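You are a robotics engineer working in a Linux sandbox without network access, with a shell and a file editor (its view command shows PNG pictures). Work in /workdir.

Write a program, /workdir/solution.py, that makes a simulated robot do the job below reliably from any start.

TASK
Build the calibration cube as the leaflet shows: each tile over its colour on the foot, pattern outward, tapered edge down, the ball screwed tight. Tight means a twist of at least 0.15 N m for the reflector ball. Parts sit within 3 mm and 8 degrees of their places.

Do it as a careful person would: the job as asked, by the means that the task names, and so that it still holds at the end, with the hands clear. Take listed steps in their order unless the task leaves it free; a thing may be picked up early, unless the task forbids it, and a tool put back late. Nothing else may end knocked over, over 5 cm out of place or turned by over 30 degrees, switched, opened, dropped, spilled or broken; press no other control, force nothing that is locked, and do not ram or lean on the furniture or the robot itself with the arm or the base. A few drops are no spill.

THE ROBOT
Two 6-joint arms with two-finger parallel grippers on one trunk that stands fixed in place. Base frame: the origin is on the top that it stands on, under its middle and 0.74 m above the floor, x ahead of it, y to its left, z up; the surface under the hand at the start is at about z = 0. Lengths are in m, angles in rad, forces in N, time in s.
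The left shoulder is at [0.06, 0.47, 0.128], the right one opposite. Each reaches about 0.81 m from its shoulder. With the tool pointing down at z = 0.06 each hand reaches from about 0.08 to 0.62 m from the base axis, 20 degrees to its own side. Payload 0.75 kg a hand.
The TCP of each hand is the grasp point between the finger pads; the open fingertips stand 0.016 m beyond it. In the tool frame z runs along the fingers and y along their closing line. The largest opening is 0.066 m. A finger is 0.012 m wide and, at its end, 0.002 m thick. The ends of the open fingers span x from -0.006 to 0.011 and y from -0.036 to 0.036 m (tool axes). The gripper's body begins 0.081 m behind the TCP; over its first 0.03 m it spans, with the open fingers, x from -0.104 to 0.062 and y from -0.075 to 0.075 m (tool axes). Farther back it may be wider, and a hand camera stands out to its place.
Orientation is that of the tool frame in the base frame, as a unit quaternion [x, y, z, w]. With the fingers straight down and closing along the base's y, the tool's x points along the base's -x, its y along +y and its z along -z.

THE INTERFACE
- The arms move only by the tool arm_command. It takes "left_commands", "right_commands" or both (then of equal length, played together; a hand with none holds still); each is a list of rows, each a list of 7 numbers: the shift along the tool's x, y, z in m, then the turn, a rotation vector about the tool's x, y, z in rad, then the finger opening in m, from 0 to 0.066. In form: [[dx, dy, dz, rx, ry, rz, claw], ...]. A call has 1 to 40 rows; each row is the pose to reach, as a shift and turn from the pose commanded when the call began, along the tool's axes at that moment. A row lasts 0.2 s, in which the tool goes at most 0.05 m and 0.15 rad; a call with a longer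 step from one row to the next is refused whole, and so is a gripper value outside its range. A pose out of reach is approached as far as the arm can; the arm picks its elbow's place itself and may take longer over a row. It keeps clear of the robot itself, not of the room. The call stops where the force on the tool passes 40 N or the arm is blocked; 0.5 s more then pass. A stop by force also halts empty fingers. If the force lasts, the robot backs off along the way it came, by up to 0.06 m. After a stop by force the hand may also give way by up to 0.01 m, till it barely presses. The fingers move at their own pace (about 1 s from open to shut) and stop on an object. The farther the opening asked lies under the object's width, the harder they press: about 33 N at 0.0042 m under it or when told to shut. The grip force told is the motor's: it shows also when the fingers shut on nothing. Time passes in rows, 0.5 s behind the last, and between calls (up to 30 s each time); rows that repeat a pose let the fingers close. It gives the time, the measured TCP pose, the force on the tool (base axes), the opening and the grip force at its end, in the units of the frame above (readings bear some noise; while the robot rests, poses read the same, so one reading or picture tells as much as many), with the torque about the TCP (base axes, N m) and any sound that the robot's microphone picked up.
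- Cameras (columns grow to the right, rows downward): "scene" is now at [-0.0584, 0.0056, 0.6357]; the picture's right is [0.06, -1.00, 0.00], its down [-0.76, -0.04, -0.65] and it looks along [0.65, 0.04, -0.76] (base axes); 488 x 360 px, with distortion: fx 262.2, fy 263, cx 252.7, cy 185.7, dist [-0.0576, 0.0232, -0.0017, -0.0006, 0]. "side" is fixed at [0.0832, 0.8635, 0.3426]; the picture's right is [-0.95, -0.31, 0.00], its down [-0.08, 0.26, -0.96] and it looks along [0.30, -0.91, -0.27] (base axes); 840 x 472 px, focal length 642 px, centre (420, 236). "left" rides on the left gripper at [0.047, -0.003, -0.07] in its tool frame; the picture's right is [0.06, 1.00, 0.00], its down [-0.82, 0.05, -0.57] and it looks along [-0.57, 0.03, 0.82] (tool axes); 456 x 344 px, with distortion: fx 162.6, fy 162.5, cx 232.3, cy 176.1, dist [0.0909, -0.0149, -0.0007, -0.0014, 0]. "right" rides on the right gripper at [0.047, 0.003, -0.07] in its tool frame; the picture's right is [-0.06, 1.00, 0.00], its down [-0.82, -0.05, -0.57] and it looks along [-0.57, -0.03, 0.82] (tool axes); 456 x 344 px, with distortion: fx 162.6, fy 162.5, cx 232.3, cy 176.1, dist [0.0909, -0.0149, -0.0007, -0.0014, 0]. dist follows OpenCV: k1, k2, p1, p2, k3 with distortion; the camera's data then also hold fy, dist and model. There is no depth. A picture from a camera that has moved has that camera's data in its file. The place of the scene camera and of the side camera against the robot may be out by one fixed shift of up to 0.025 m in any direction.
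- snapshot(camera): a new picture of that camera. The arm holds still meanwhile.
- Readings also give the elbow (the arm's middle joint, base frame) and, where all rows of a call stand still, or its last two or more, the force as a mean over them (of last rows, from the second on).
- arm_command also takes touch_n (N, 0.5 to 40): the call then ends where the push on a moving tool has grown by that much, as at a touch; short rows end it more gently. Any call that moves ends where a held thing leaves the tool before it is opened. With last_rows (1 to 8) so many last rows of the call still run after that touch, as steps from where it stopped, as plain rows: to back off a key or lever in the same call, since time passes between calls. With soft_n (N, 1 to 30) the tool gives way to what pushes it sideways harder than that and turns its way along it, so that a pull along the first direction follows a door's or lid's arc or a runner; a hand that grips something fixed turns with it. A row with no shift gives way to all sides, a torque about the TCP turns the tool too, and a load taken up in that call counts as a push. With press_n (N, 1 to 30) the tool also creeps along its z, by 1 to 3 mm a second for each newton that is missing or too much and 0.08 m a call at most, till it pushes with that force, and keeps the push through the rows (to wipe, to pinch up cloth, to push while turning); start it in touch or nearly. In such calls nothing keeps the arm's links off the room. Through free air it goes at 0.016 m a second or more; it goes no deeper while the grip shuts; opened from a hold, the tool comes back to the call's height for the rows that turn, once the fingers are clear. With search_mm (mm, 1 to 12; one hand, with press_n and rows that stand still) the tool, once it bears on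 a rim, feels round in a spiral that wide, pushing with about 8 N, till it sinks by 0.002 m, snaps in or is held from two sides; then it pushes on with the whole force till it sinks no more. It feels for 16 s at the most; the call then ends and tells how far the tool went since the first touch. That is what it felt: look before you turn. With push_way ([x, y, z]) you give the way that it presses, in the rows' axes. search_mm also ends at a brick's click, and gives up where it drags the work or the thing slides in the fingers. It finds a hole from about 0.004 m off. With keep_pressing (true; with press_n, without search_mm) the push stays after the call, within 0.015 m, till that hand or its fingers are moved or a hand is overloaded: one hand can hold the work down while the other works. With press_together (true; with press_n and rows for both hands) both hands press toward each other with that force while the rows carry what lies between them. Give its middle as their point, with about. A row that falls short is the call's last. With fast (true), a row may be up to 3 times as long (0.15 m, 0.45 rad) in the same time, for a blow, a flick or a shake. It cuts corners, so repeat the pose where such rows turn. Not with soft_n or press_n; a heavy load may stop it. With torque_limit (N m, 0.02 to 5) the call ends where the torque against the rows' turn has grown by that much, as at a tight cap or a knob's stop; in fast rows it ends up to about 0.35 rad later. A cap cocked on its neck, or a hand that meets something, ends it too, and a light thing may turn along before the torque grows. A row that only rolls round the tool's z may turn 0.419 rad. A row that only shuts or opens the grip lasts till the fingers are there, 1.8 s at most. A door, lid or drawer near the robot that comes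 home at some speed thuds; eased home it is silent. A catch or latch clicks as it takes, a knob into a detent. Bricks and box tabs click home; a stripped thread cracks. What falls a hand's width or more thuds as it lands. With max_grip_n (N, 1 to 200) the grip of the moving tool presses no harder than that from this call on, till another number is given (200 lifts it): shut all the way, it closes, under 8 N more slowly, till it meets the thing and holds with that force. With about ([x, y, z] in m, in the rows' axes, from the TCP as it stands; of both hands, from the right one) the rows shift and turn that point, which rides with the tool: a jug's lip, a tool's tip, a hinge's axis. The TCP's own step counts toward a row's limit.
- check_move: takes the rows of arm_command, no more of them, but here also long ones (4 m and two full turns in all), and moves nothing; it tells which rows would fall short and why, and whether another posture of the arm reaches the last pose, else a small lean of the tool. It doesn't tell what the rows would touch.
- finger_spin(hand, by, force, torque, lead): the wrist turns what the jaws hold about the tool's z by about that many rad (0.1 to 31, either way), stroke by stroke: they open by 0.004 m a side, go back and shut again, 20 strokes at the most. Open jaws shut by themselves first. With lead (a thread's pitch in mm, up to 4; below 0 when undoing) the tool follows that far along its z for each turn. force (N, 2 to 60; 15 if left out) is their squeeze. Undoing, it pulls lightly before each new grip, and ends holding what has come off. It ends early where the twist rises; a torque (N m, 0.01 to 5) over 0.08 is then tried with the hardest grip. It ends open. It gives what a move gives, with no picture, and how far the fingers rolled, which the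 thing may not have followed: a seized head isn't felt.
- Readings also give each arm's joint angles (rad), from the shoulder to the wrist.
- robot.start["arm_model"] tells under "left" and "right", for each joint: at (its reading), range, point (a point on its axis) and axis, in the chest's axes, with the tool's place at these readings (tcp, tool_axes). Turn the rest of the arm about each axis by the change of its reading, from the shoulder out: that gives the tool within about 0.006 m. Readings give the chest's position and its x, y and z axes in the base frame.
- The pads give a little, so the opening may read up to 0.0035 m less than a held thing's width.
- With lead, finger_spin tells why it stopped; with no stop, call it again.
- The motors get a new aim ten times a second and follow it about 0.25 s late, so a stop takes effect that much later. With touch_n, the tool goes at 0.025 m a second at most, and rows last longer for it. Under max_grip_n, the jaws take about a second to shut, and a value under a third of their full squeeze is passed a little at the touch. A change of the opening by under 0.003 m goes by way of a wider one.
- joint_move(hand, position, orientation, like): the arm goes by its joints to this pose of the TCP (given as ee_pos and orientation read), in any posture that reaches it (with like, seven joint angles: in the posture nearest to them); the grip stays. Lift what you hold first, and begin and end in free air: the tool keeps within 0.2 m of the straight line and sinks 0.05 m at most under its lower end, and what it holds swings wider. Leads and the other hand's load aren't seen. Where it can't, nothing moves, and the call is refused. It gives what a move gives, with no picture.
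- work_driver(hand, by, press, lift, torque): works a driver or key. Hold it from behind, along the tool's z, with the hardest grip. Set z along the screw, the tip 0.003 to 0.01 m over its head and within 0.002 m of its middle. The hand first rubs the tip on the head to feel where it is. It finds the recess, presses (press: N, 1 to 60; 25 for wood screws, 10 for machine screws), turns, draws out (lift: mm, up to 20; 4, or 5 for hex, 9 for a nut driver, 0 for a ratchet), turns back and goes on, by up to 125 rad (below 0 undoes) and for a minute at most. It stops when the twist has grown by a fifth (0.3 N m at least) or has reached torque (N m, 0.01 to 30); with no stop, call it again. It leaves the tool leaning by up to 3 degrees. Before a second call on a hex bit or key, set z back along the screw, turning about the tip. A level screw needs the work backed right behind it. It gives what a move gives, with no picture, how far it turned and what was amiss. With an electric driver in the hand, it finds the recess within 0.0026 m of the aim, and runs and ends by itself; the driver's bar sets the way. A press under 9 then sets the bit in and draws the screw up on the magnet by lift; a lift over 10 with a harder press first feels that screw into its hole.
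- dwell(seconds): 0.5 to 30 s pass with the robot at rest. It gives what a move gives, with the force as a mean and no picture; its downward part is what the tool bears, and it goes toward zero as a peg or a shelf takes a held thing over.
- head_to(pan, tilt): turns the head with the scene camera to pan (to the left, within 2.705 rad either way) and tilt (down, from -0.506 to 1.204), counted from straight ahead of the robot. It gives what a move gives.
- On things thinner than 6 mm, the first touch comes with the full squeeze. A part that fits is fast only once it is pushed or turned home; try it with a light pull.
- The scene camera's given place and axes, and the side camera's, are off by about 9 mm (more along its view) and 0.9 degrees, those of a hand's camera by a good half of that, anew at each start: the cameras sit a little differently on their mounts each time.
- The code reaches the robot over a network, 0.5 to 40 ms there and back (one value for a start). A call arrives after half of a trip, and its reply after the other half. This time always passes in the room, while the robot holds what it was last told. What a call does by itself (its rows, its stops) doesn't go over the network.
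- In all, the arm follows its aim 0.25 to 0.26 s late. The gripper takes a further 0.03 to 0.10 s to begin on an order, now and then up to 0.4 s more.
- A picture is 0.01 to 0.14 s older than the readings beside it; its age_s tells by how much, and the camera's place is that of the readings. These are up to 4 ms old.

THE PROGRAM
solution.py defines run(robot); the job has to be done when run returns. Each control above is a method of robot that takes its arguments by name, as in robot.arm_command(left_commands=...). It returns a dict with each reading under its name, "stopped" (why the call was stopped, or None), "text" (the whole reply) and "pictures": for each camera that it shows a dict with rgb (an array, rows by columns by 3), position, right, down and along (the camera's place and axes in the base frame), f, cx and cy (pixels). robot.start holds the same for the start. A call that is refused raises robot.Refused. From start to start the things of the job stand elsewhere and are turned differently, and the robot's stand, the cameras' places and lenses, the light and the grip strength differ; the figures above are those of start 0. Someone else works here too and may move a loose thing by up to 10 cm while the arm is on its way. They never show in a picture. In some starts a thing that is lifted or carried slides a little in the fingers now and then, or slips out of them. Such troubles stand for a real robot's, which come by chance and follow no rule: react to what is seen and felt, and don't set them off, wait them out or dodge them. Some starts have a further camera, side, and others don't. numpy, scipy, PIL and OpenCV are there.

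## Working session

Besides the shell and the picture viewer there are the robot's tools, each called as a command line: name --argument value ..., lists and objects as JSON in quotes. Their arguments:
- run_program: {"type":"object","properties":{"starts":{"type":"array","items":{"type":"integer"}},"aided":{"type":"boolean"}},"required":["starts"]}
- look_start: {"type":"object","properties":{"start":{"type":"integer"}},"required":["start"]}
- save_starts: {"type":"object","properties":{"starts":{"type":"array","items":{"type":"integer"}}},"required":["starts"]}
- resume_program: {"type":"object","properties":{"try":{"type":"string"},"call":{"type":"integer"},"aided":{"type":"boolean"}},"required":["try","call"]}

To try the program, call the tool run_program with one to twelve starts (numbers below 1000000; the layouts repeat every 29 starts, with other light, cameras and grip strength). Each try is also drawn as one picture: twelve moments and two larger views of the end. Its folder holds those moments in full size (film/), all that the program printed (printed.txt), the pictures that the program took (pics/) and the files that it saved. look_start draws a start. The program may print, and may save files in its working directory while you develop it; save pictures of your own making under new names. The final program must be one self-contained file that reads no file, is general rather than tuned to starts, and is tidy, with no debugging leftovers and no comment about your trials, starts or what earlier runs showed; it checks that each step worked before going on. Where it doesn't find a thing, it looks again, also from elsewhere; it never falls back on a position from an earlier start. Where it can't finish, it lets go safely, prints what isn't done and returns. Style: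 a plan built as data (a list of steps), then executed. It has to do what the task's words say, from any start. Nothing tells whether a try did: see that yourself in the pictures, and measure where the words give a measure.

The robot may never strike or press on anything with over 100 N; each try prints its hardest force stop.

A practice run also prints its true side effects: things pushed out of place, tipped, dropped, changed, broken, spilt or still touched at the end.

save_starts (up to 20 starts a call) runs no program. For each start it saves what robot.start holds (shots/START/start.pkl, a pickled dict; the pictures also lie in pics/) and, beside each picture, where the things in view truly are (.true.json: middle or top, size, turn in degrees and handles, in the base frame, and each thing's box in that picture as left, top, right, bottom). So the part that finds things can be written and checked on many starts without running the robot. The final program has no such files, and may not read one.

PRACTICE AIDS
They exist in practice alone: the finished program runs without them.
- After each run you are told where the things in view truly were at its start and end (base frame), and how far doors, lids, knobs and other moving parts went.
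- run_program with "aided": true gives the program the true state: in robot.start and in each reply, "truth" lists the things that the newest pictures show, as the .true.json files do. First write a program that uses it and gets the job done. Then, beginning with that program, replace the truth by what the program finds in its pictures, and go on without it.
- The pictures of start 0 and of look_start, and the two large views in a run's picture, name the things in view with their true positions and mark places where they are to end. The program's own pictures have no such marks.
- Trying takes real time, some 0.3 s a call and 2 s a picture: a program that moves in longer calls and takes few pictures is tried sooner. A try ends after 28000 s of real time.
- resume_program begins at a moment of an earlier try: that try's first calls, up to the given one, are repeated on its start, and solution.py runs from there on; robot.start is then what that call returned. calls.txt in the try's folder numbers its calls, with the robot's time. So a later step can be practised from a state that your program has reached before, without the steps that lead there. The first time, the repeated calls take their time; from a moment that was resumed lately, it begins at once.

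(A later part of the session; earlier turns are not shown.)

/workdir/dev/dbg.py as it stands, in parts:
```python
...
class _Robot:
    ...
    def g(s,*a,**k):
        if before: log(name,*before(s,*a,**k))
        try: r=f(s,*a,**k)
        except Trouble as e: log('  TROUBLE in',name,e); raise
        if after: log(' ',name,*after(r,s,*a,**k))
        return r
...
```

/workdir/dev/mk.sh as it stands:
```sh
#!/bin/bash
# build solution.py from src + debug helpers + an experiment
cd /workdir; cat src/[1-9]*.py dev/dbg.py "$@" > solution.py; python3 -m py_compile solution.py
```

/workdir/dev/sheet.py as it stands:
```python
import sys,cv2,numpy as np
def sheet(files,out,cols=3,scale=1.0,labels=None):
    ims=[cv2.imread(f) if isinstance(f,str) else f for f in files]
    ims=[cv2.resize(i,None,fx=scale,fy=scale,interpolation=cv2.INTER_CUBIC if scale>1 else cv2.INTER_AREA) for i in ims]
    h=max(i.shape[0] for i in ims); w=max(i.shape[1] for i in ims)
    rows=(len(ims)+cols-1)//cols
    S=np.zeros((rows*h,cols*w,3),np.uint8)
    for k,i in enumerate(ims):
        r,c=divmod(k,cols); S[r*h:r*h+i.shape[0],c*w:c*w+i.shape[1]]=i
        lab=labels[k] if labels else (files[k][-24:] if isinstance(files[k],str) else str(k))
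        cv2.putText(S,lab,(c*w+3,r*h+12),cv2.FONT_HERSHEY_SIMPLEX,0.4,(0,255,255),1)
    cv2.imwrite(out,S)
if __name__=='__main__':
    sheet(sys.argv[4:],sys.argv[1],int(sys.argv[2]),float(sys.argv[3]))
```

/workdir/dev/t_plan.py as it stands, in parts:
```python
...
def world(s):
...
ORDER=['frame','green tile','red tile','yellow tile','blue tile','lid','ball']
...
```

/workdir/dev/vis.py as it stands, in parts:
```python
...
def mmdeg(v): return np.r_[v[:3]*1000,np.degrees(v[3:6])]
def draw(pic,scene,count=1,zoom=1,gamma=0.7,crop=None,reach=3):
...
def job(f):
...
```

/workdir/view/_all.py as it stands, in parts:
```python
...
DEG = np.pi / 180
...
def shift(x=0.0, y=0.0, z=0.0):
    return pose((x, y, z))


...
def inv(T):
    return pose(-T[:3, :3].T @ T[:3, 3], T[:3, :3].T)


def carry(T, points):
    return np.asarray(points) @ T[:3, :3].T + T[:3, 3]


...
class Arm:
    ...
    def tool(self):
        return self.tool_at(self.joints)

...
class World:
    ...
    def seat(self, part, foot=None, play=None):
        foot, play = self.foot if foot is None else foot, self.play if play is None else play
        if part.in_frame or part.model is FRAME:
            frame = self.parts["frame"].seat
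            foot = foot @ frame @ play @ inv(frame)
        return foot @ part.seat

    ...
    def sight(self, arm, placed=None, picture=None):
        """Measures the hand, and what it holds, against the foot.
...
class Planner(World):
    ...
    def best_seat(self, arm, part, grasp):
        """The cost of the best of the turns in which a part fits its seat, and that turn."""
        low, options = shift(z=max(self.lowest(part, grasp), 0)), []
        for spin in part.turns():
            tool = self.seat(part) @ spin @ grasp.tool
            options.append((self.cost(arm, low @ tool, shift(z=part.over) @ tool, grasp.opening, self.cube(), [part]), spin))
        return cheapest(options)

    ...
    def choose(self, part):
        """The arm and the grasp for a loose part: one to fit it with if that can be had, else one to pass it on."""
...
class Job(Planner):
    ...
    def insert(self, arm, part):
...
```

```bash
cd /workdir; cd runs/038_start133/pics; ls *.png | tail -34 | tr '\n' ' '; python3 ../../../dev/sheet.py /workdir/view/a.png 5 0.8 $(ls *.png | tail -30)
```

```text
219_left.png 221_left.png 223_left.png 225_left.png 228_left.png 230_left.png 232_left.png 234_left.png 236_left.png 238_left.png 241_left.png 243_left.png 246_left.png 248_left.png 250_left.png 252_left.png 255_left.png 257_left.png 259_left.png 261_left.png 263_left.png 265_left.png 267_left.png 270_left.png 272_left.png 285_scene.png 287_left.png 290_right.png 293_right.png 295_right.png 300_right.png 302_right.png 305_right.png 307_right.png 
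```

View /workdir/view/a.png

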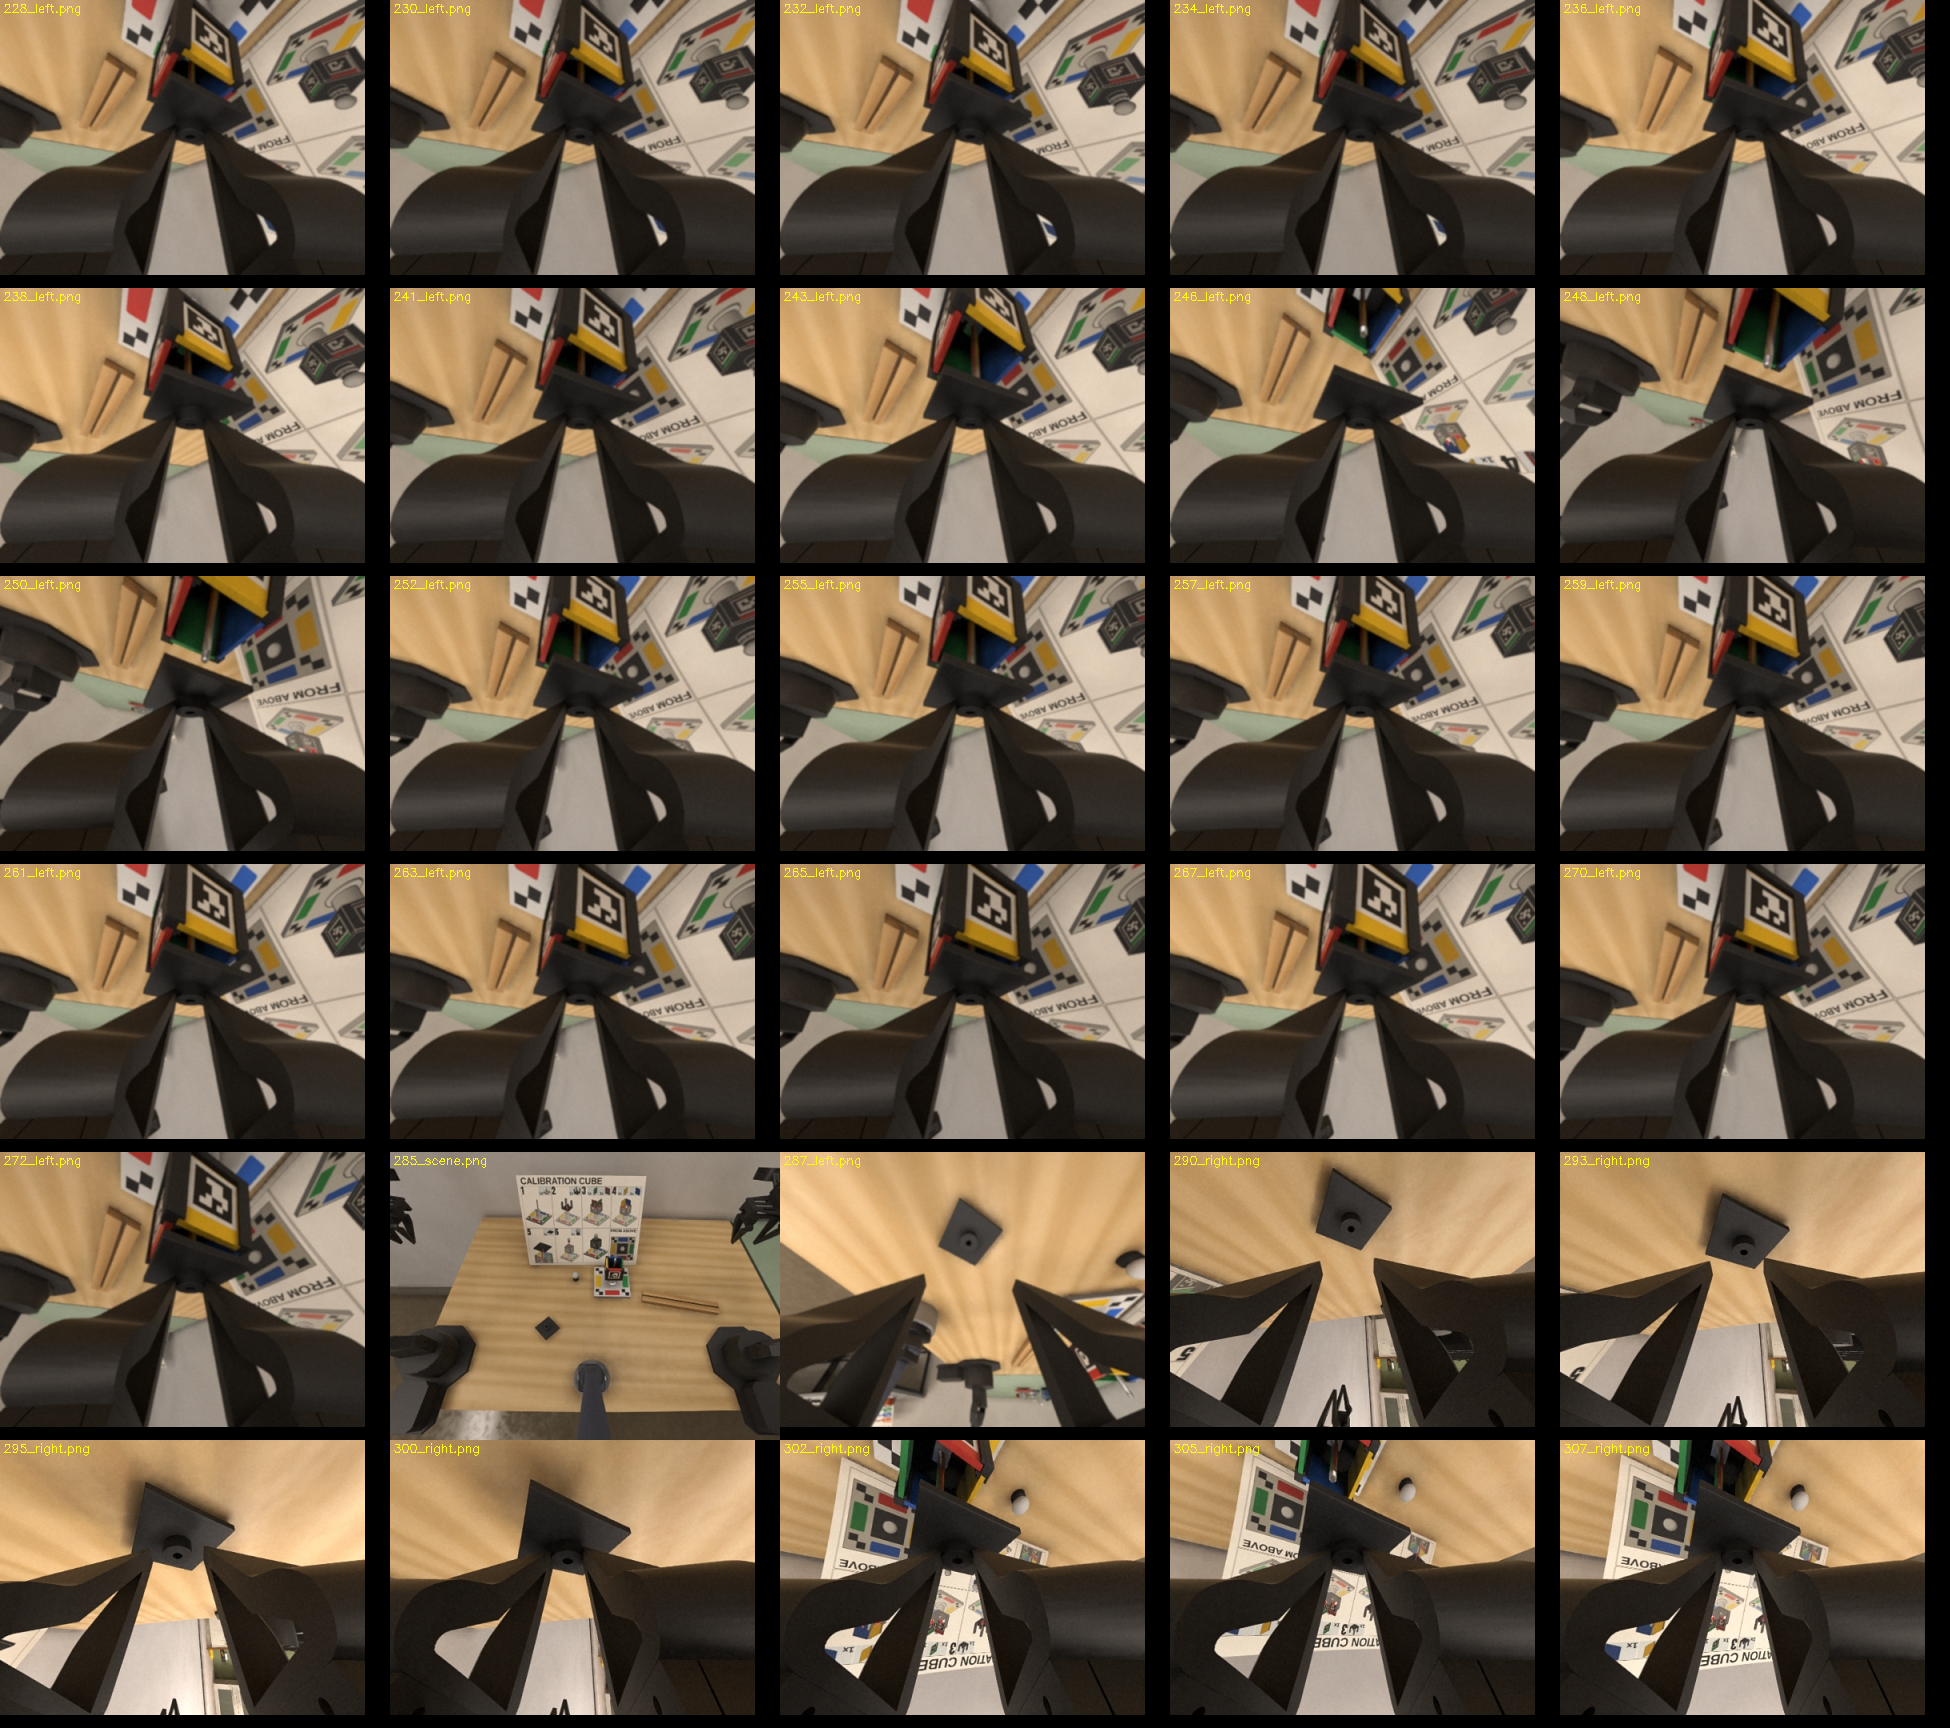

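```bash
cd /workdir; dev/mk.sh; cat > dev/t_see.py <<'E'
from t_plan import *
def foot_share(J,arm,tool):
    seen=carry(inv(tool@arm.mount)@J.foot,np.array(list(product(np.linspace(-.06,.06,7),np.linspace(-.06,.06,7),[.014]))))
    return (np.abs(seen[:,:2]/seen[:,2:])<(1.3,.95)).all(1).mean()
for s in range(29):
    J=world(s); o=f'{s:2d} foot {J.foot[:2,3].round(2)} '
    for n in ORDER:
        p=J.parts[n]; arm,g=J.choose(p)
        if not g.passing:
            c,sp=J.best_seat(arm,p,g); lean=np.arctan2(g.tool[2,0],-g.tool[2,2])/DEG
            o+=f"| {n[:3]} {arm.side[0]} {lean:3.0f} c{c:4.1f} {foot_share(J,arm,shift(z=p.over)@J.seat(p)@sp@g.tool):.1f} {foot_share(J,arm,shift(z=p.rims[0]+.005)@J.seat(p)@sp@g.tool):.1f} "
        else: o+='| pass '
        p.pose=None; p.built=True
    print(o,flush=True)
E
OMP_NUM_THREADS=1 timeout 400 python3 dev/t_see.py
```

```text
 0 foot [0.29 0.08] | fra l  -0 c 0.0 1.0 1.0 | gre r -20 c 0.5 0.9 0.9 | red r -40 c 7.4 0.4 0.6 | yel r -30 c 1.1 0.3 0.4 | blu r -50 c 2.9 0.0 0.0 | lid l  -0 c 0.0 1.0 1.0 | bal l  -0 c 0.0 1.0 1.0 
 1 foot [ 0.24 -0.07] | fra l -20 c 0.0 0.9 1.0 | gre r  -0 c 0.0 1.0 1.0 | red r  -0 c 0.0 1.0 1.0 | yel r  -0 c 0.0 0.9 0.9 | blu r  -0 c 0.0 1.0 1.0 | lid l -20 c 0.3 0.7 0.7 | bal r -20 c 0.0 0.7 0.7 
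 2 foot [ 0.24 -0.02] | fra l -10 c 0.0 1.0 1.0 | gre r  -0 c 0.0 1.0 1.0 | red r  -0 c 0.0 1.0 1.0 | yel r  -0 c 1.0 0.9 0.9 | blu r  -0 c 0.0 1.0 1.0 | lid l -10 c 0.1 0.9 0.9 | bal l -10 c 0.0 0.9 0.9 
 3 foot [ 0.29 -0.07] | fra l -20 c 0.6 0.9 1.0 | gre r  -0 c 0.0 1.0 1.0 | red r  10 c 0.0 1.0 1.0 | yel r  -0 c 0.0 0.9 0.9 | blu r  20 c 0.0 1.0 1.0 | lid l -30 c 0.0 0.4 0.6 | bal l -30 c 0.0 0.4 0.6 
 4 foot [ 0.34 -0.07] | fra r -20 c 0.0 0.9 1.0 | gre r  -0 c 0.0 1.0 1.0 | red r  -0 c 0.0 1.0 1.0 | yel r -10 c 0.0 0.7 0.7 | blu r  -0 c 0.3 1.0 1.0 | lid l -30 c 0.1 0.5 0.5 | bal l -30 c 0.1 0.5 0.5 
 5 foot [ 0.34 -0.07] | fra l -30 c 0.1 0.6 0.9 | gre r  -0 c 0.0 1.0 1.0 | red r  -0 c 0.0 1.0 1.0 | yel r -10 c 0.0 0.7 0.7 | blu r  20 c 0.0 1.0 1.0 | lid r  -0 c 0.0 1.0 1.0 | bal r -10 c 0.0 0.9 0.9 
 6 foot [0.29 0.08] | fra l  -0 c 0.0 1.0 1.0 | gre r -20 c 0.5 0.9 0.9 | red r -40 c 6.9 0.4 0.6 | yel r -30 c 1.1 0.3 0.4 | blu r  50 c 2.4 1.0 1.0 | lid r -30 c 0.0 0.4 0.6 | bal l  -0 c 0.0 1.0 1.0 
 7 foot [ 0.29 -0.02] | fra l -10 c 0.2 1.0 1.0 | gre r  -0 c 0.0 1.0 1.0 | red r  -0 c 0.1 1.0 1.0 | yel r -10 c 0.2 0.7 0.7 | blu r  -0 c 1.3 1.0 1.0 | lid r  -0 c 0.5 1.0 1.0 | bal l -20 c 0.0 0.7 0.7 
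 8 foot [ 0.34 -0.02] | fra r -10 c 0.0 1.0 1.0 | gre r -10 c 0.0 1.0 1.0 | red r -10 c 0.3 1.0 1.0 | yel r  10 c 2.4 1.0 1.0 | blu r  10 c 1.8 1.0 1.0 | lid l -20 c 0.1 0.7 0.7 | bal l -20 c 0.0 0.7 0.8 
 9 foot [ 0.24 -0.02] | fra l -10 c 0.0 1.0 1.0 | gre r  -0 c 0.0 1.0 1.0 | red r  -0 c 0.0 1.0 1.0 | yel r -10 c 0.0 0.7 0.7 | blu r  -0 c 0.0 1.0 1.0 | lid l -10 c 0.1 0.9 0.9 | bal l -30 c 0.0 0.5 0.5 
10 foot [ 0.29 -0.07] | fra r -20 c 0.0 0.9 1.0 | gre r  -0 c 0.0 1.0 1.0 | red r  -0 c 0.0 1.0 1.0 | yel r  -0 c 0.0 0.9 0.9 | blu r  -0 c 0.0 1.0 1.0 | lid l -30 c 0.0 0.5 0.5 | bal l -30 c 0.0 0.4 0.6 
11 foot [0.29 0.03] | fra l  -0 c 0.0 1.0 1.0 | gre r -10 c 0.2 1.0 1.0 | red r -20 c 1.1 0.9 0.9 | yel r -20 c 0.5 0.5 0.6 | blu r -20 c 2.8 0.5 0.6 | lid l  -0 c 0.2 1.0 1.0 | bal l  -0 c 0.1 1.0 1.0 
12 foot [0.34 0.03] | fra l -10 c 0.0 1.0 1.0 | gre r -20 c 0.0 0.9 0.9 | red r -30 c 0.9 0.7 0.7 | yel r -30 c 0.1 0.3 0.4 | blu r -30 c 2.6 0.3 0.4 | lid r -20 c 0.2 0.7 0.7 | bal l -10 c 0.0 0.9 0.9 
13 foot [ 0.29 -0.02] | fra l -10 c 0.2 1.0 1.0 | gre r  -0 c 0.0 1.0 1.0 | red r  -0 c 0.1 0.9 0.9 | yel r -10 c 0.2 0.7 0.7 | blu r  -0 c 1.3 1.0 1.0 | lid r  -0 c 0.5 1.0 1.0 | bal l -20 c 0.0 0.7 0.7 
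14 foot [0.19 0.03] | fra l  -0 c 0.0 1.0 1.0 | gre r  -0 c 0.1 1.0 1.0 | red r -10 c 0.5 1.0 1.0 | yel r -10 c 0.7 0.7 0.7 | blu r  40 c 0.5 1.0 1.0 | lid l  -0 c 0.0 1.0 1.0 | bal l  -0 c 0.0 1.0 1.0 
15 foot [ 0.24 -0.02] | fra l -10 c 0.0 1.0 1.0 | gre r -10 c 0.0 1.0 1.0 | red r  -0 c 0.0 1.0 1.0 | yel r -10 c 0.0 0.7 0.7 | blu r  10 c 0.0 1.0 1.0 | lid l -10 c 0.1 0.9 0.9 | bal l -40 c 0.0 0.2 0.3 
16 foot [0.24 0.08] | fra l  -0 c 0.0 1.0 1.0 | gre r -20 c 0.0 0.9 0.9 | red r -40 c 3.1 0.4 0.6 | yel r -30 c 0.0 0.3 0.4 | blu r -40 c 6.9 0.1 0.1 | lid l  -0 c 0.0 1.0 1.0 | bal l  -0 c 0.0 1.0 1.0 
17 foot [ 0.34 -0.07] | fra r -10 c 0.0 1.0 1.0 | gre r  -0 c 0.0 1.0 1.0 | red r  -0 c 0.0 1.0 1.0 | yel r -10 c 0.0 0.7 0.7 | blu r  -0 c 0.3 1.0 1.0 | lid l -30 c 0.2 0.5 0.5 | bal l -30 c 0.1 0.5 0.5 
18 foot [ 0.29 -0.07] | fra r -20 c 0.0 0.9 1.0 | gre r  -0 c 0.0 1.0 1.0 | red r  -0 c 0.0 1.0 1.0 | yel r  -0 c 0.0 0.9 0.9 | blu r  -0 c 0.0 1.0 1.0 | lid r  -0 c 0.0 1.0 1.0 | bal l -30 c 0.0 0.4 0.6 
19 foot [0.29 0.03] | fra l  -0 c 0.0 1.0 1.0 | gre r -10 c 0.2 1.0 1.0 | red r -20 c 1.1 0.9 0.9 | yel r -20 c 0.5 0.5 0.6 | blu r -20 c 2.8 0.5 0.6 | lid l  -0 c 0.2 1.0 1.0 | bal l  -0 c 0.1 1.0 1.0 
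20 foot [0.34 0.03] | fra l -10 c 0.0 1.0 1.0 | gre r -20 c 0.0 0.9 0.9 | red r -30 c 0.9 0.7 0.7 | yel r -20 c 3.0 0.5 0.6 | blu r -30 c 2.7 0.3 0.4 | lid l -10 c 0.0 0.9 0.9 | bal l -10 c 0.0 0.9 0.9 
21 foot [ 0.19 -0.02] | fra l -10 c 0.0 1.0 1.0 | gre r -10 c 0.0 1.0 1.0 | red r  -0 c 0.0 1.0 1.0 | yel r  -0 c 0.1 0.9 0.9 | blu r  -0 c 0.0 1.0 1.0 | lid l -10 c 0.0 0.9 0.9 | bal l  10 c 0.0 1.0 1.0 
22 foot [0.29 0.03] | fra l  -0 c 0.0 1.0 1.0 | gre r -10 c 0.2 1.0 1.0 | red r -20 c 1.1 0.9 0.9 | yel r -20 c 0.5 0.5 0.6 | blu r -30 c 0.9 0.3 0.4 | lid l  -0 c 0.2 1.0 1.0 | bal l -10 c 0.0 0.9 0.9 
23 foot [ 0.34 -0.07] | fra l -30 c 0.1 0.6 0.9 | gre r  -0 c 0.0 1.0 1.0 | red r  -0 c 0.0 1.0 1.0 | yel r  -0 c 1.6 1.0 1.0 | blu r  -0 c 0.3 1.0 1.0 | lid r  -0 c 0.0 1.0 1.0 | bal r  -0 c 0.0 1.0 1.0 
24 foot [ 0.29 -0.02] | fra r -20 c 0.0 0.9 1.0 | gre r -10 c 0.0 1.0 1.0 | red r  -0 c 0.0 0.9 0.9 | yel r -10 c 0.2 0.7 0.7 | blu r -10 c 0.3 0.7 0.7 | lid l -20 c 0.0 0.7 0.7 | bal l -20 c 0.0 0.7 0.7 
25 foot [0.24 0.03] | fra l  -0 c 0.0 1.0 1.0 | gre r -10 c 0.0 1.0 1.0 | red r -20 c 0.4 0.9 0.9 | yel r -20 c 0.0 0.5 0.6 | blu r  10 c 2.3 1.0 1.0 | lid l  -0 c 0.0 1.0 1.0 | bal l  10 c 0.0 1.0 1.0 
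26 foot [0.34 0.03] | fra l -10 c 0.0 1.0 1.0 | gre r -20 c 0.0 0.9 0.9 | red r -20 c 2.8 0.9 0.9 | yel r -30 c 0.1 0.3 0.4 | blu r  30 c 2.1 1.0 1.0 | lid l -10 c 0.2 0.9 0.9 | bal r -20 c 0.2 0.7 0.8 
27 foot [0.34 0.03] | fra l -10 c 0.0 1.0 1.0 | gre r -20 c 0.0 0.9 0.9 | red r -30 c 0.9 0.7 0.7 | yel r -30 c 0.1 0.3 0.4 | blu r -30 c 2.7 0.3 0.4 | lid l -10 c 0.0 0.9 0.9 | bal l -10 c 0.0 0.9 0.9 
28 foot [0.29 0.08] | fra l  -0 c 0.0 1.0 1.0 | gre r -20 c 0.5 0.9 0.9 | red r -40 c 7.6 0.4 0.6 | yel r -30 c 1.1 0.3 0.4 | blu r  50 c 2.5 1.0 1.0 | lid l  -0 c 0.0 1.0 1.0 | bal l -20 c 0.0 0.7 0.8 
```

run_program --starts '[133]' --aided true

```text
start 133: the program ran to its end; ended at 706 s after 271 calls; force stops 0; side effects: none; picture: runs/039_start133/film.png
truly, at the start (base frame, m): cube frame middle [0.154, 0.083, 0.028], turned -9.0 degrees; red marker tile middle [0.252, -0.345, 0.031], turned -100.0 degrees; green marker tile middle [0.276, -0.215, 0.031], turned -100.0 degrees; blue marker tile middle [0.24, -0.41, 0.031], turned -100.0 degrees; yellow marker tile middle [0.264, -0.28, 0.031], turned -100.0 degrees; cube lid middle [0.295, 0.231, 0.009], turned 155.0 degrees; reflector ball middle [0.357, 0.061, 0.019], turned 3.0 degrees; calibration cube leaflet middle [0.52, 0.036, 0.133], turned -90.0 degrees; target foot middle [0.338, -0.072, 0.069], turned -90.0 degrees; tile holder middle [0.258, -0.312, 0.009], turned -100.0 degrees
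truly, at the end (base frame, m): cube frame middle [0.338, -0.073, 0.088], turned -90.0 degrees; red marker tile middle [0.313, -0.072, 0.091], turned -90.0 degrees; green marker tile middle [0.338, -0.098, 0.091], turned 0.0 degrees; blue marker tile middle [0.363, -0.072, 0.091], turned 90.0 degrees; yellow marker tile middle [0.338, -0.047, 0.091], turned 180.0 degrees; cube lid middle [0.141, -0.184, 0.009], turned 93.0 degrees; reflector ball middle [0.357, 0.061, 0.019], turned 3.0 degrees; tile holder middle [0.255, -0.312, 0.009], turned -100.0 degrees; target foot middle [0.338, -0.073, 0.069], turned -90.0 degrees
Could not put the lid on: the lid is not seen in the fingers.
Could not put the lid on: the lid is not seen in the fingers.
Could not put the lid on: the lid has to be taken anew.
Could not put the lid on: the foot is not to be seen.
Could not put the lid on: the foot is not to be seen.
Could not put the lid on: the lid has to be taken anew.
Not done: put the lid on; set the ball on the rod; screw the ball tight; take the hands away
```

```bash
cd /workdir; grep calibrate runs/039_start133/log.txt; sed -n '/===== 6/,$p' runs/039_start133/log.txt | cut -c1-230 | head -130
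```

```text
[  10    32]   calibrate right bias [ 0.2 -0.  -0.5  2.  -3.1 -1.9] [ 0.   0.  -0.6] foot [345.5 -63.8   0.    0.    0.   -0.2]
[  17    53]   calibrate left bias [ 0.4  0.3  0.1 -0.9  0.5 -0.5] [9.7 9.  0.7] foot [345.5 -63.8   0.    0.    0.   -0.2]
[ 175   455] ===== 6 put the lid on
[ 175   455]   choose lid left  cost 2.2 [ -1.8   3.1  28.4  76.4 132.3 -20.5] lean 30 slant 30
[ 177   464]   travel left [ 69.  -8. 133. -36.  51.  96.]
[ 178   464]      measure s069 lid 1 1.0 [-0.8 -2.4 -0.8 -0.   0.6  1.1] mid [303.9 238.2   8.7] tilt 1
[ 180   468]      measure s070 lid 1 1.0 [-0.1  0.2  0.1 -0.  -0.1 -0.2] mid [303.8 238.4   8.8] tilt 1
[ 182   472]      measure s071 lid 1 1.0 [-0.2  0.   0.1  0.  -0.1  0.2] mid [303.6 238.4   8.9] tilt 0
[ 183   476]   settle [ 0.7 -0.5 -1.2 -0.  -0.1 -0.3]
[ 184   477]   take lid F [0.1, 0.0, 0.5] Mz -0.03 w 20.2
[ 185   481]       TRUTH cube lid [0.294, 0.233, 0.031] yaw 156.0 tilt 1
[ 186   483]       TRUTH cube lid [0.292, 0.235, 0.06] yaw 156.0 tilt 2
[ 187   483]      measure s072 lid 27 0.99 [ 0.1  0.  -0.1  0.2 -0.1 -0.1] mid [301.2 243.1  59.3] tilt 2
[ 187   483]   check_hold True [ -2.4   4.1  29.   76.3 132.2 -20.5]
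[ 188   487]       TRUTH cube lid [0.337, -0.066, 0.169] yaw 90.0 tilt 1
[ 188   487]   travel left [63. 30. 57. -0. 62.  4.]
[ 189   487]      fit s073 119/120 92/128 154/168 [0.2 0.7 0.1 0.  0.3 0. ] [-0.1  0.1  0.3 -0.1 -0.1 -0.7] [ 0.2  0.  -0.2 -0.1  0.   0.1]
[ 190   491]       TRUTH cube lid [0.339, -0.07, 0.158] yaw 89.0 tilt 1
[ 191   491]      fit s074 118/119 81/124 160/182 [-0.6  0.6  0.3  0.1  0.1  0. ] [-0.1  0.2  0.3 -0.1 -0.1 -0.7] [ 0.1 -0.  -0.2 -0.1  0.1 -0.2]
[ 191   491]   bring 42.0  seen [ 0.9  1.9 36.5  1.   0.4  0.1] F [-1.0, 1.5, -0.9] Mz 0.0 w 20.0
[ 192   496]       TRUTH cube lid [0.337, -0.072, 0.148] yaw 89.0 tilt 0
[ 193   496]      fit s075 139/141 71/121 171/195 [-0.4  0.2 -0.   0.1  0.2 -0.1] [-0.1  0.2  0.5 -0.1 -0.2 -0.6] [ 0.3 -0.5 -0.6 -1.3  0.1 -0.8]
[ 193   496]      fit s075 139/141 76/124 172/195 [-0.6  0.3  0.   0.1  0.2 -0.1] [-0.1  0.2  0.5 -0.1 -0.2 -0.6] [ 0.3 -0.6 -0.7 -1.4  0.2 -0.8]
[ 193   496]   bring 31.5  seen [-1.6  0.  26.4  1.1 -0.2  1.2] F [0.5, 1.1, -1.5] Mz 0.0 w 20.0
[ 194   502]       TRUTH cube lid [0.339, -0.073, 0.152] yaw 88.0 tilt 1
[ 195   502]      fit s076 111/111 73/117 164/190 [-0.1  0.2  0.3  0.1  0.1 -0. ] [-0.1  0.2  0.3 -0.1 -0.1 -0.7] [-0.4  0.5  1.   1.3 -0.3  0.7]
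[ 195   502]   bring 31.5  seen [ 1.2 -2.  30.  -0.7  0.5 -1.1] F [0.3, -1.6, -0.1] Mz 0.0 w 20.0
[ 196   507]       TRUTH cube lid [0.337, -0.072, 0.15] yaw 89.0 tilt 0
[ 197   507]      fit s077 134/136 70/116 171/194 [-0.3  0.2  0.   0.   0.1 -0.1] [-0.1  0.3  0.5 -0.1 -0.2 -0.6] [ 0.   0.1 -0.1  0.1  0.1  0. ]
[ 197   507]   bring 31.5  seen [-0.8 -0.9 27.5  0.1  0.2 -0.5] F [1.9, -1.8, -1.0] Mz 0.02 w 20.0
[ 198   511]       TRUTH cube lid [0.338, -0.071, 0.143] yaw 90.0 tilt 0
[ 199   511]      fit s078 153/155 53/102 191/204 [-0.2  0.2  0.1  0.1 -0.1  0. ] [-0.1  0.3  0.4 -0.1 -0.2 -0.7] [ 0.4  0.3 -1.9 -0.7  1.3  0.2]
[ 199   511]      fit s078 153/155 93/141 180/191 [-0.2  0.2  0.1  0.1 -0.1  0. ] [-0.1  0.3  0.4 -0.1 -0.2 -0.7] [ 5.2  2.5 -6.9  0.7 -1.4 -0.4]
[ 199   511]   bring 20.5 guided seen [-1.4  7.8 23.9 -1.5  0.1  0.2] F [-1.2, 3.2, -1.5] Mz -0.02 w 20.0
[ 200   516]       TRUTH cube lid [0.34, -0.075, 0.144] yaw 94.0 tilt 9
[ 201   516]      fit s079 124/127 69/129 155/169 [ 0.2  0.2 -0.1  0.1 -0.  -0.1] [-0.1  0.2  0.4 -0.  -0.1 -0.7] [ 3.3 -0.3 -2.4  0.2  0.2 -0.3]
[ 201   516]      fit s079 124/127 42/114 169/187 [ 0.2  0.2 -0.1  0.1 -0.  -0.1] [-0.1  0.2  0.4 -0.1 -0.1 -0.7] [-1.  -0.5  2.8 -4.   2.1 -2.9]
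[ 201   516]   TROUBLE in bring the lid is not seen in the fingers
[ 201   516] recover
[ 203   521]       TRUTH cube lid [0.339, -0.074, 0.199] yaw 94.0 tilt 9
[ 203   521] ===== 6 put the lid on
[ 204   521]      measure s080 lid 27 0.69 [-0.6 -1.9 -0.2 10.9  4.2  5.5] mid [348.5 -62.3 201.8] tilt 11
[ 204   521]   check_hold True [ -1.8   2.4  25.6  77.8 120.8 -29.1]
[ 205   524]       TRUTH cube lid [0.337, -0.077, 0.163] yaw 88.0 tilt 2
[ 205   524]   travel left [62. 24. 73.  5. 42. -6.]
[ 206   524]      fit s081 25/25 114/117 132/159 [ 0.3 -0.2  1.   0.2  0.1  0.1] [-0.   0.1  0.1  0.  -0.  -0.9] [-1.4 -0.9  4.4  1.5 -1.7 -0.4]
[ 207   528]       TRUTH cube lid [0.339, -0.07, 0.163] yaw 89.0 tilt 0
[ 208   528]      fit s082 46/46 103/119 147/165 [-0.3  0.2 -0.1  0.   0.   0.1] [-0.   0.   0.3 -0.  -0.1 -0.9] [ 0.1  0.  -0.2  0.   0.3 -0.1]
[ 208   528]   bring 42.0  seen [ 1.   1.6 41.1  0.4  0.4  0.3] F [0.7, -1.5, -0.5] Mz -0.01 w 19.6
[ 209   533]       TRUTH cube lid [0.336, -0.073, 0.158] yaw 89.0 tilt 1
[ 210   533]      fit s083 56/57 96/116 136/171 [ 0.   0.2  0.1 -0.1  0.1 -0. ] [-0.   0.   0.3 -0.  -0.  -0.9] [ 0.1  0.1 -0.3 -0.1  0.4  0.1]
[ 210   533]   bring 31.5  seen [-1.6 -1.  36.   0.1 -0.  -0.3] F [1.7, -1.9, 0.8] Mz -0.03 w 19.6
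[ 212   538]      fit s084 41/42 97/117 137/166 [-0.3 -0.4  0.1 -0.   0.   0. ] [-0.   0.   0.2  0.  -0.  -0.9] [ 0.   0.  -0.1 -0.1  0.  -0. ]
[ 212   538]   bring 31.5  seen [-0.4 -1.8 34.8 -0.5 -0.1 -0. ] F [-0.8, -0.2, -0.2] Mz 0.01 w 19.6
[ 213   542]       TRUTH cube lid [0.337, -0.071, 0.154] yaw 89.0 tilt 1
[ 214   542]      fit s085 57/58 90/116 155/181 [-0.2 -0.1 -0.1 -0.   0.1 -0.1] [-0.1 -0.   0.2  0.1 -0.1 -0.8] [ 0.   0.   0.   0.   0.2 -0.3]
[ 214   542]   bring 31.5  seen [-0.3  0.8 32.1  0.1  0.3  0.4] F [-0.6, 2.6, -1.0] Mz 0.03 w 19.6
[ 215   547]       TRUTH cube lid [0.338, -0.072, 0.146] yaw 89.0 tilt 1
[ 216   547]      fit s086 66/67 73/111 164/198 [-0.1  0.1 -0.1  0.1 -0.   0.2] [-0.  -0.1  0.2 -0.  -0.1 -0.9] [-0.1 -0.   0.2 -0.  -0.2  0.1]
[ 216   547]   bring 22.5 guided seen [ 0.7 -0.2 24.  -0.  -0.3 -0.1] F [-0.8, 1.9, -0.3] Mz -0.02 w 19.6
[ 217   551]       TRUTH cube lid [0.337, -0.071, 0.138] yaw 89.0 tilt 1
[ 218   551]      fit s087 88/91 68/116 190/235 [ 0.   0.5 -0.1 -0.1  0.1 -0.2] [ 0.   0.2  0.4 -0.1  0.  -0.7] [ 0.   0.1 -0.1  0.1 -0.1  0.1]
[ 218   551]      fit s087 88/91 74/134 178/202 [-0.   0.5 -0.1 -0.1  0.1 -0.2] [ 0.   0.2  0.5 -0.   0.  -0.7] [ 6.4  2.  -6.9 -0.4 -4.5 -1.3]
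[ 218   551]   bring 17.0 guided seen [-1.8  8.6 17.6 -4.5 -1.5  1.1] F [-0.7, 1.1, -0.1] Mz -0.01 w 19.6
[ 219   556]       TRUTH cube frame [0.338, -0.076, 0.09] yaw -91.0 tilt 2
[ 219   556]       TRUTH red marker tile [0.313, -0.076, 0.093] yaw -91.0 tilt 2
[ 219   556]       TRUTH green marker tile [0.338, -0.101, 0.092] yaw -1.0 tilt 3
[ 219   556]       TRUTH blue marker tile [0.363, -0.076, 0.093] yaw 89.0 tilt 2
[ 219   556]       TRUTH yellow marker tile [0.339, -0.051, 0.094] yaw 179.0 tilt 3
[ 219   556]       TRUTH cube lid [0.339, -0.079, 0.14] yaw 88.0 tilt 3
[ 219   556]       TRUTH target foot [0.338, -0.075, 0.072] yaw -90.0 tilt 2
[ 220   556]      fit s088 88/89 61/118 178/187 [ 4.5  2.  -0.8  0.6 -1.4 -0.5] [ 0.1 -0.2  0.6  0.5  0.2 -0.6] [ 0.9 -0.1 -0.6 -0.1  0.  -0.8]
[ 220   556]      fit s088 88/89 55/110 173/187 [ 5.8  2.2 -1.4  0.7 -2.  -0.5] [ 0.   0.2  0.4  0.1  0.1 -0.7] [ 1.   0.1 -0.7  0.1  1.2 -1.4]
[ 220   556]   bring 10.6 guided seen [-1.1  4.6 18.7 -0.3  1.   1.3] F [-7.0, 14.4, 6.7] Mz -0.02 w 19.6
[ 221   561]       TRUTH cube frame [0.338, -0.082, 0.094] yaw -91.0 tilt 6
[ 221   561]       TRUTH red marker tile [0.313, -0.082, 0.097] yaw -91.0 tilt 6
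[ 221   561]       TRUTH green marker tile [0.338, -0.107, 0.094] yaw -1.0 tilt 6
[ 221   561]       TRUTH blue marker tile [0.363, -0.082, 0.097] yaw 89.0 tilt 6
[ 221   561]       TRUTH yellow marker tile [0.339, -0.057, 0.099] yaw 179.0 tilt 6
[ 221   561]       TRUTH cube lid [0.339, -0.088, 0.142] yaw 87.0 tilt 3
[ 221   561]       TRUTH target foot [0.338, -0.08, 0.075] yaw -90.0 tilt 6
[ 222   561]      fit s089 39/58 68/143 78/188 [ 1.   0.3  0.2  0.   0.2 -0.3] [ 0.4  0.1  0.4  0.  -0.7 -2.1] [-0.1 -0.  -0.2 -0.3  0.9  0.1]
[ 222   561]      fit s089 62/64 69/140 126/199 [10.7  5.2 -5.   0.9 -3.2 -2.2] [ 0.  -0.1 -1.3  0.2  0.1  0.2] [-0.1 -0.  -0.1 -0.4  0.7  0.1]
[ 222   561]   bring 10.6 guided seen [-1.7  0.4 21.  -0.8 -0.3  0.4] F [-5.5, 10.5, 5.7] Mz 0.0 w 19.6
[ 223   566]       TRUTH cube frame [0.338, -0.087, 0.096] yaw -91.0 tilt 9
[ 223   566]       TRUTH red marker tile [0.313, -0.087, 0.099] yaw -91.0 tilt 9
[ 223   566]       TRUTH green marker tile [0.338, -0.112, 0.095] yaw -1.0 tilt 9
[ 223   566]       TRUTH blue marker tile [0.364, -0.087, 0.099] yaw 89.0 tilt 9
[ 223   566]       TRUTH yellow marker tile [0.339, -0.062, 0.103] yaw 179.0 tilt 9
[ 223   566]       TRUTH cube lid [0.339, -0.095, 0.144] yaw 87.0 tilt 4
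[ 223   566]       TRUTH target foot [0.338, -0.084, 0.077] yaw -90.0 tilt 9
[ 224   566]      fit s090 39/50 69/142 77/183 [-0.1  0.9  0.4  0.3 -0.  -0. ] [ 0.3 -0.1  0.9 -0.3 -0.6 -1.6] [ 0.4  0.2 -0.6 -0.   1.1 -0.2]
[ 224   566]      fit s090 45/52 54/150 103/172 [10.1  6.3 -8.2  1.2 -4.  -1.6] [ 0.2 -0.  -0.7  0.5 -0.6  0.3] [ 0.2 -0.   1.1 -0.1 -5.8  0.5]
[ 224   566]   TROUBLE in bring the lid is not seen in the fingers
[ 224   566] recover
[ 226   572]       TRUTH cube frame [0.338, -0.073, 0.088] yaw -90.0 tilt 0
[ 226   572]       TRUTH red marker tile [0.313, -0.072, 0.091] yaw -90.0 tilt 0
[ 226   572]       TRUTH green marker tile [0.338, -0.098, 0.091] yaw 0.0 tilt 0
[ 226   572]       TRUTH blue marker tile [0.363, -0.072, 0.091] yaw 90.0 tilt 0
[ 226   572]       TRUTH yellow marker tile [0.338, -0.047, 0.091] yaw 180.0 tilt 0
[ 226   572]       TRUTH cube lid [0.341, -0.095, 0.191] yaw 87.0 tilt 4
[ 226   572]       TRUTH target foot [0.338, -0.073, 0.069] yaw -90.0 tilt 0
[ 226   572] ===== 6 put the lid on
[ 227   579]       TRUTH cube lid [0.154, 0.143, 0.078] yaw 133.0 tilt 4
[ 227   579]   travel left [ 96.  -3. 128. -45.  55.  98.]
[ 228   582]       TRUTH cube lid [0.154, 0.143, 0.024] yaw 132.0 tilt 4
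[ 229   583]       TRUTH cube lid [0.151, 0.143, 0.009] yaw 132.0 tilt 0
[ 231   590]   set_down
[ 231   590] recover
[ 233   595] ===== 6 put the lid on
[ 236   600]      fit s091 70/70 [ 0.3  0.8  2.4  0.3 -0.1 -0.4]
[ 236   600]   find_foot [343.9 -65.    0.    0.    0.   -0.4]
[ 236   600]   candidates lid [156.1 150.7   9.5]t180 [158.1 152.8   9.5]t0 [156.1 150.7   9.5]t180 [139.3 148.6   9.5]t0
[ 237   616]   travel left [ 69.  -7. 121.  11.  55. -42.]
[ 238   616]   candidates lid [163.5 168.6   9.5]t0 [163.5 172.8   9.5]t180 [163.5 172.8   9.5]t180 [163.5 164.2   9.5]t0
[ 238   616]      measure s092 lid 4 1.0 [-1.2 -1.3 -3.4 -0.9  0.4 -0.5] mid [162.4 167.4   6.1] tilt 1
[ 238   616]   identify True
[ 238   616]   choose lid right  cost 2.2 [ -3.1  -1.8  28.4 -39.  145.5  10.4] lean 30 slant 29
[ 240   628]   travel right [83. 35. 71. -8. 49. 14.]
[ 241   628]      measure s093 lid 1 0
[ 241   628]   candidates lid [157.8 146.1   9.5]t0 [158.5 153.1   9.5]t0 [155.8 153.1   9.5]t0
[ 241   628]      measure s093 lid 1 1.0 [ 0.9  3.4 -2.8 -0.4  0.2  1.8] mid [158.7 149.6   6.7] tilt 0
[ 241   628]   choose lid right  cost 1 [ -0.9  -0.5  28.1 -41.5 155.1   7.3] lean 20 slant 20
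[ 242   630]   travel right [82. 40. 59. -6. 66. 14.]
[ 243   630]      measure s094 lid 1 1.0 [-0.2 -0.5 -0.1 -0.1  0.2  0.1] mid [158.6 149.2   6.6] tilt 1
[ 245   634]      measure s095 lid 1 1.0 [ 0.1  0.   0.1 -0.1 -0.1 -0.1] mid [158.7 149.2   6.8] tilt 1
[ 247   638]      measure s096 lid 1 1.0 [ 0.1  0.  -0.1  0.2 -0.2 -0.1] mid [158.8 149.2   6.6] tilt 0
[ 250   651]       TRUTH cube lid [0.151, 0.137, 0.009] yaw 133.0 tilt 0
[ 250   651]   settle [ 0.3 -0.1  0.3  0.1  0.1  0.1]
[ 251   652]   take lid F [0.3, -2.3, 0.0] Mz 0.0 w 19.6
[ 252   656]       TRUTH cube lid [0.151, 0.136, 0.021] yaw 134.0 tilt 1
[ 253   657]       TRUTH cube lid [0.152, 0.134, 0.039] yaw 134.0 tilt 3
```

```bash
cd /workdir; cat > view/t.py <<'E'
import sys; sys.path.insert(0,'/workdir/dev')
from vis import *
ims=[]
for n in (75,78,86,87):
    J=job(f'runs/039_start133/s{n:03d}.pkl'); a=J.arm; pic=J.pic
    hold=a.hold; out=[]
    _f=fit
    def spy(views,*x,**k):
        r=_f(views,*x,**k); out.append((views,r)); return r
    fit=spy
    try: J.sight(a,picture=pic)
    except Trouble as e: print(e)
    fit=_f
    for views,r in (out[0],out[-1]):
        sc=views(r.x)[0][1]; print(n,r.agreeing,r.expected,mmdeg(r.x[12:]))
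        ims.append(draw(pic,[sc[1],sc[0],*sc[2:]],1,zoom=1.5,crop=(300,0,680,380),gamma=.55))
sheet(ims,'view/a.png',4,0.85)
E
python3 view/t.py
```

```text
Traceback (most recent call last):
  File "/workdir/view/t.py", line 14, in <module>
    for views,r in (out[0],out[-1]):
                    ~~~^^^
IndexError: list index out of range
```

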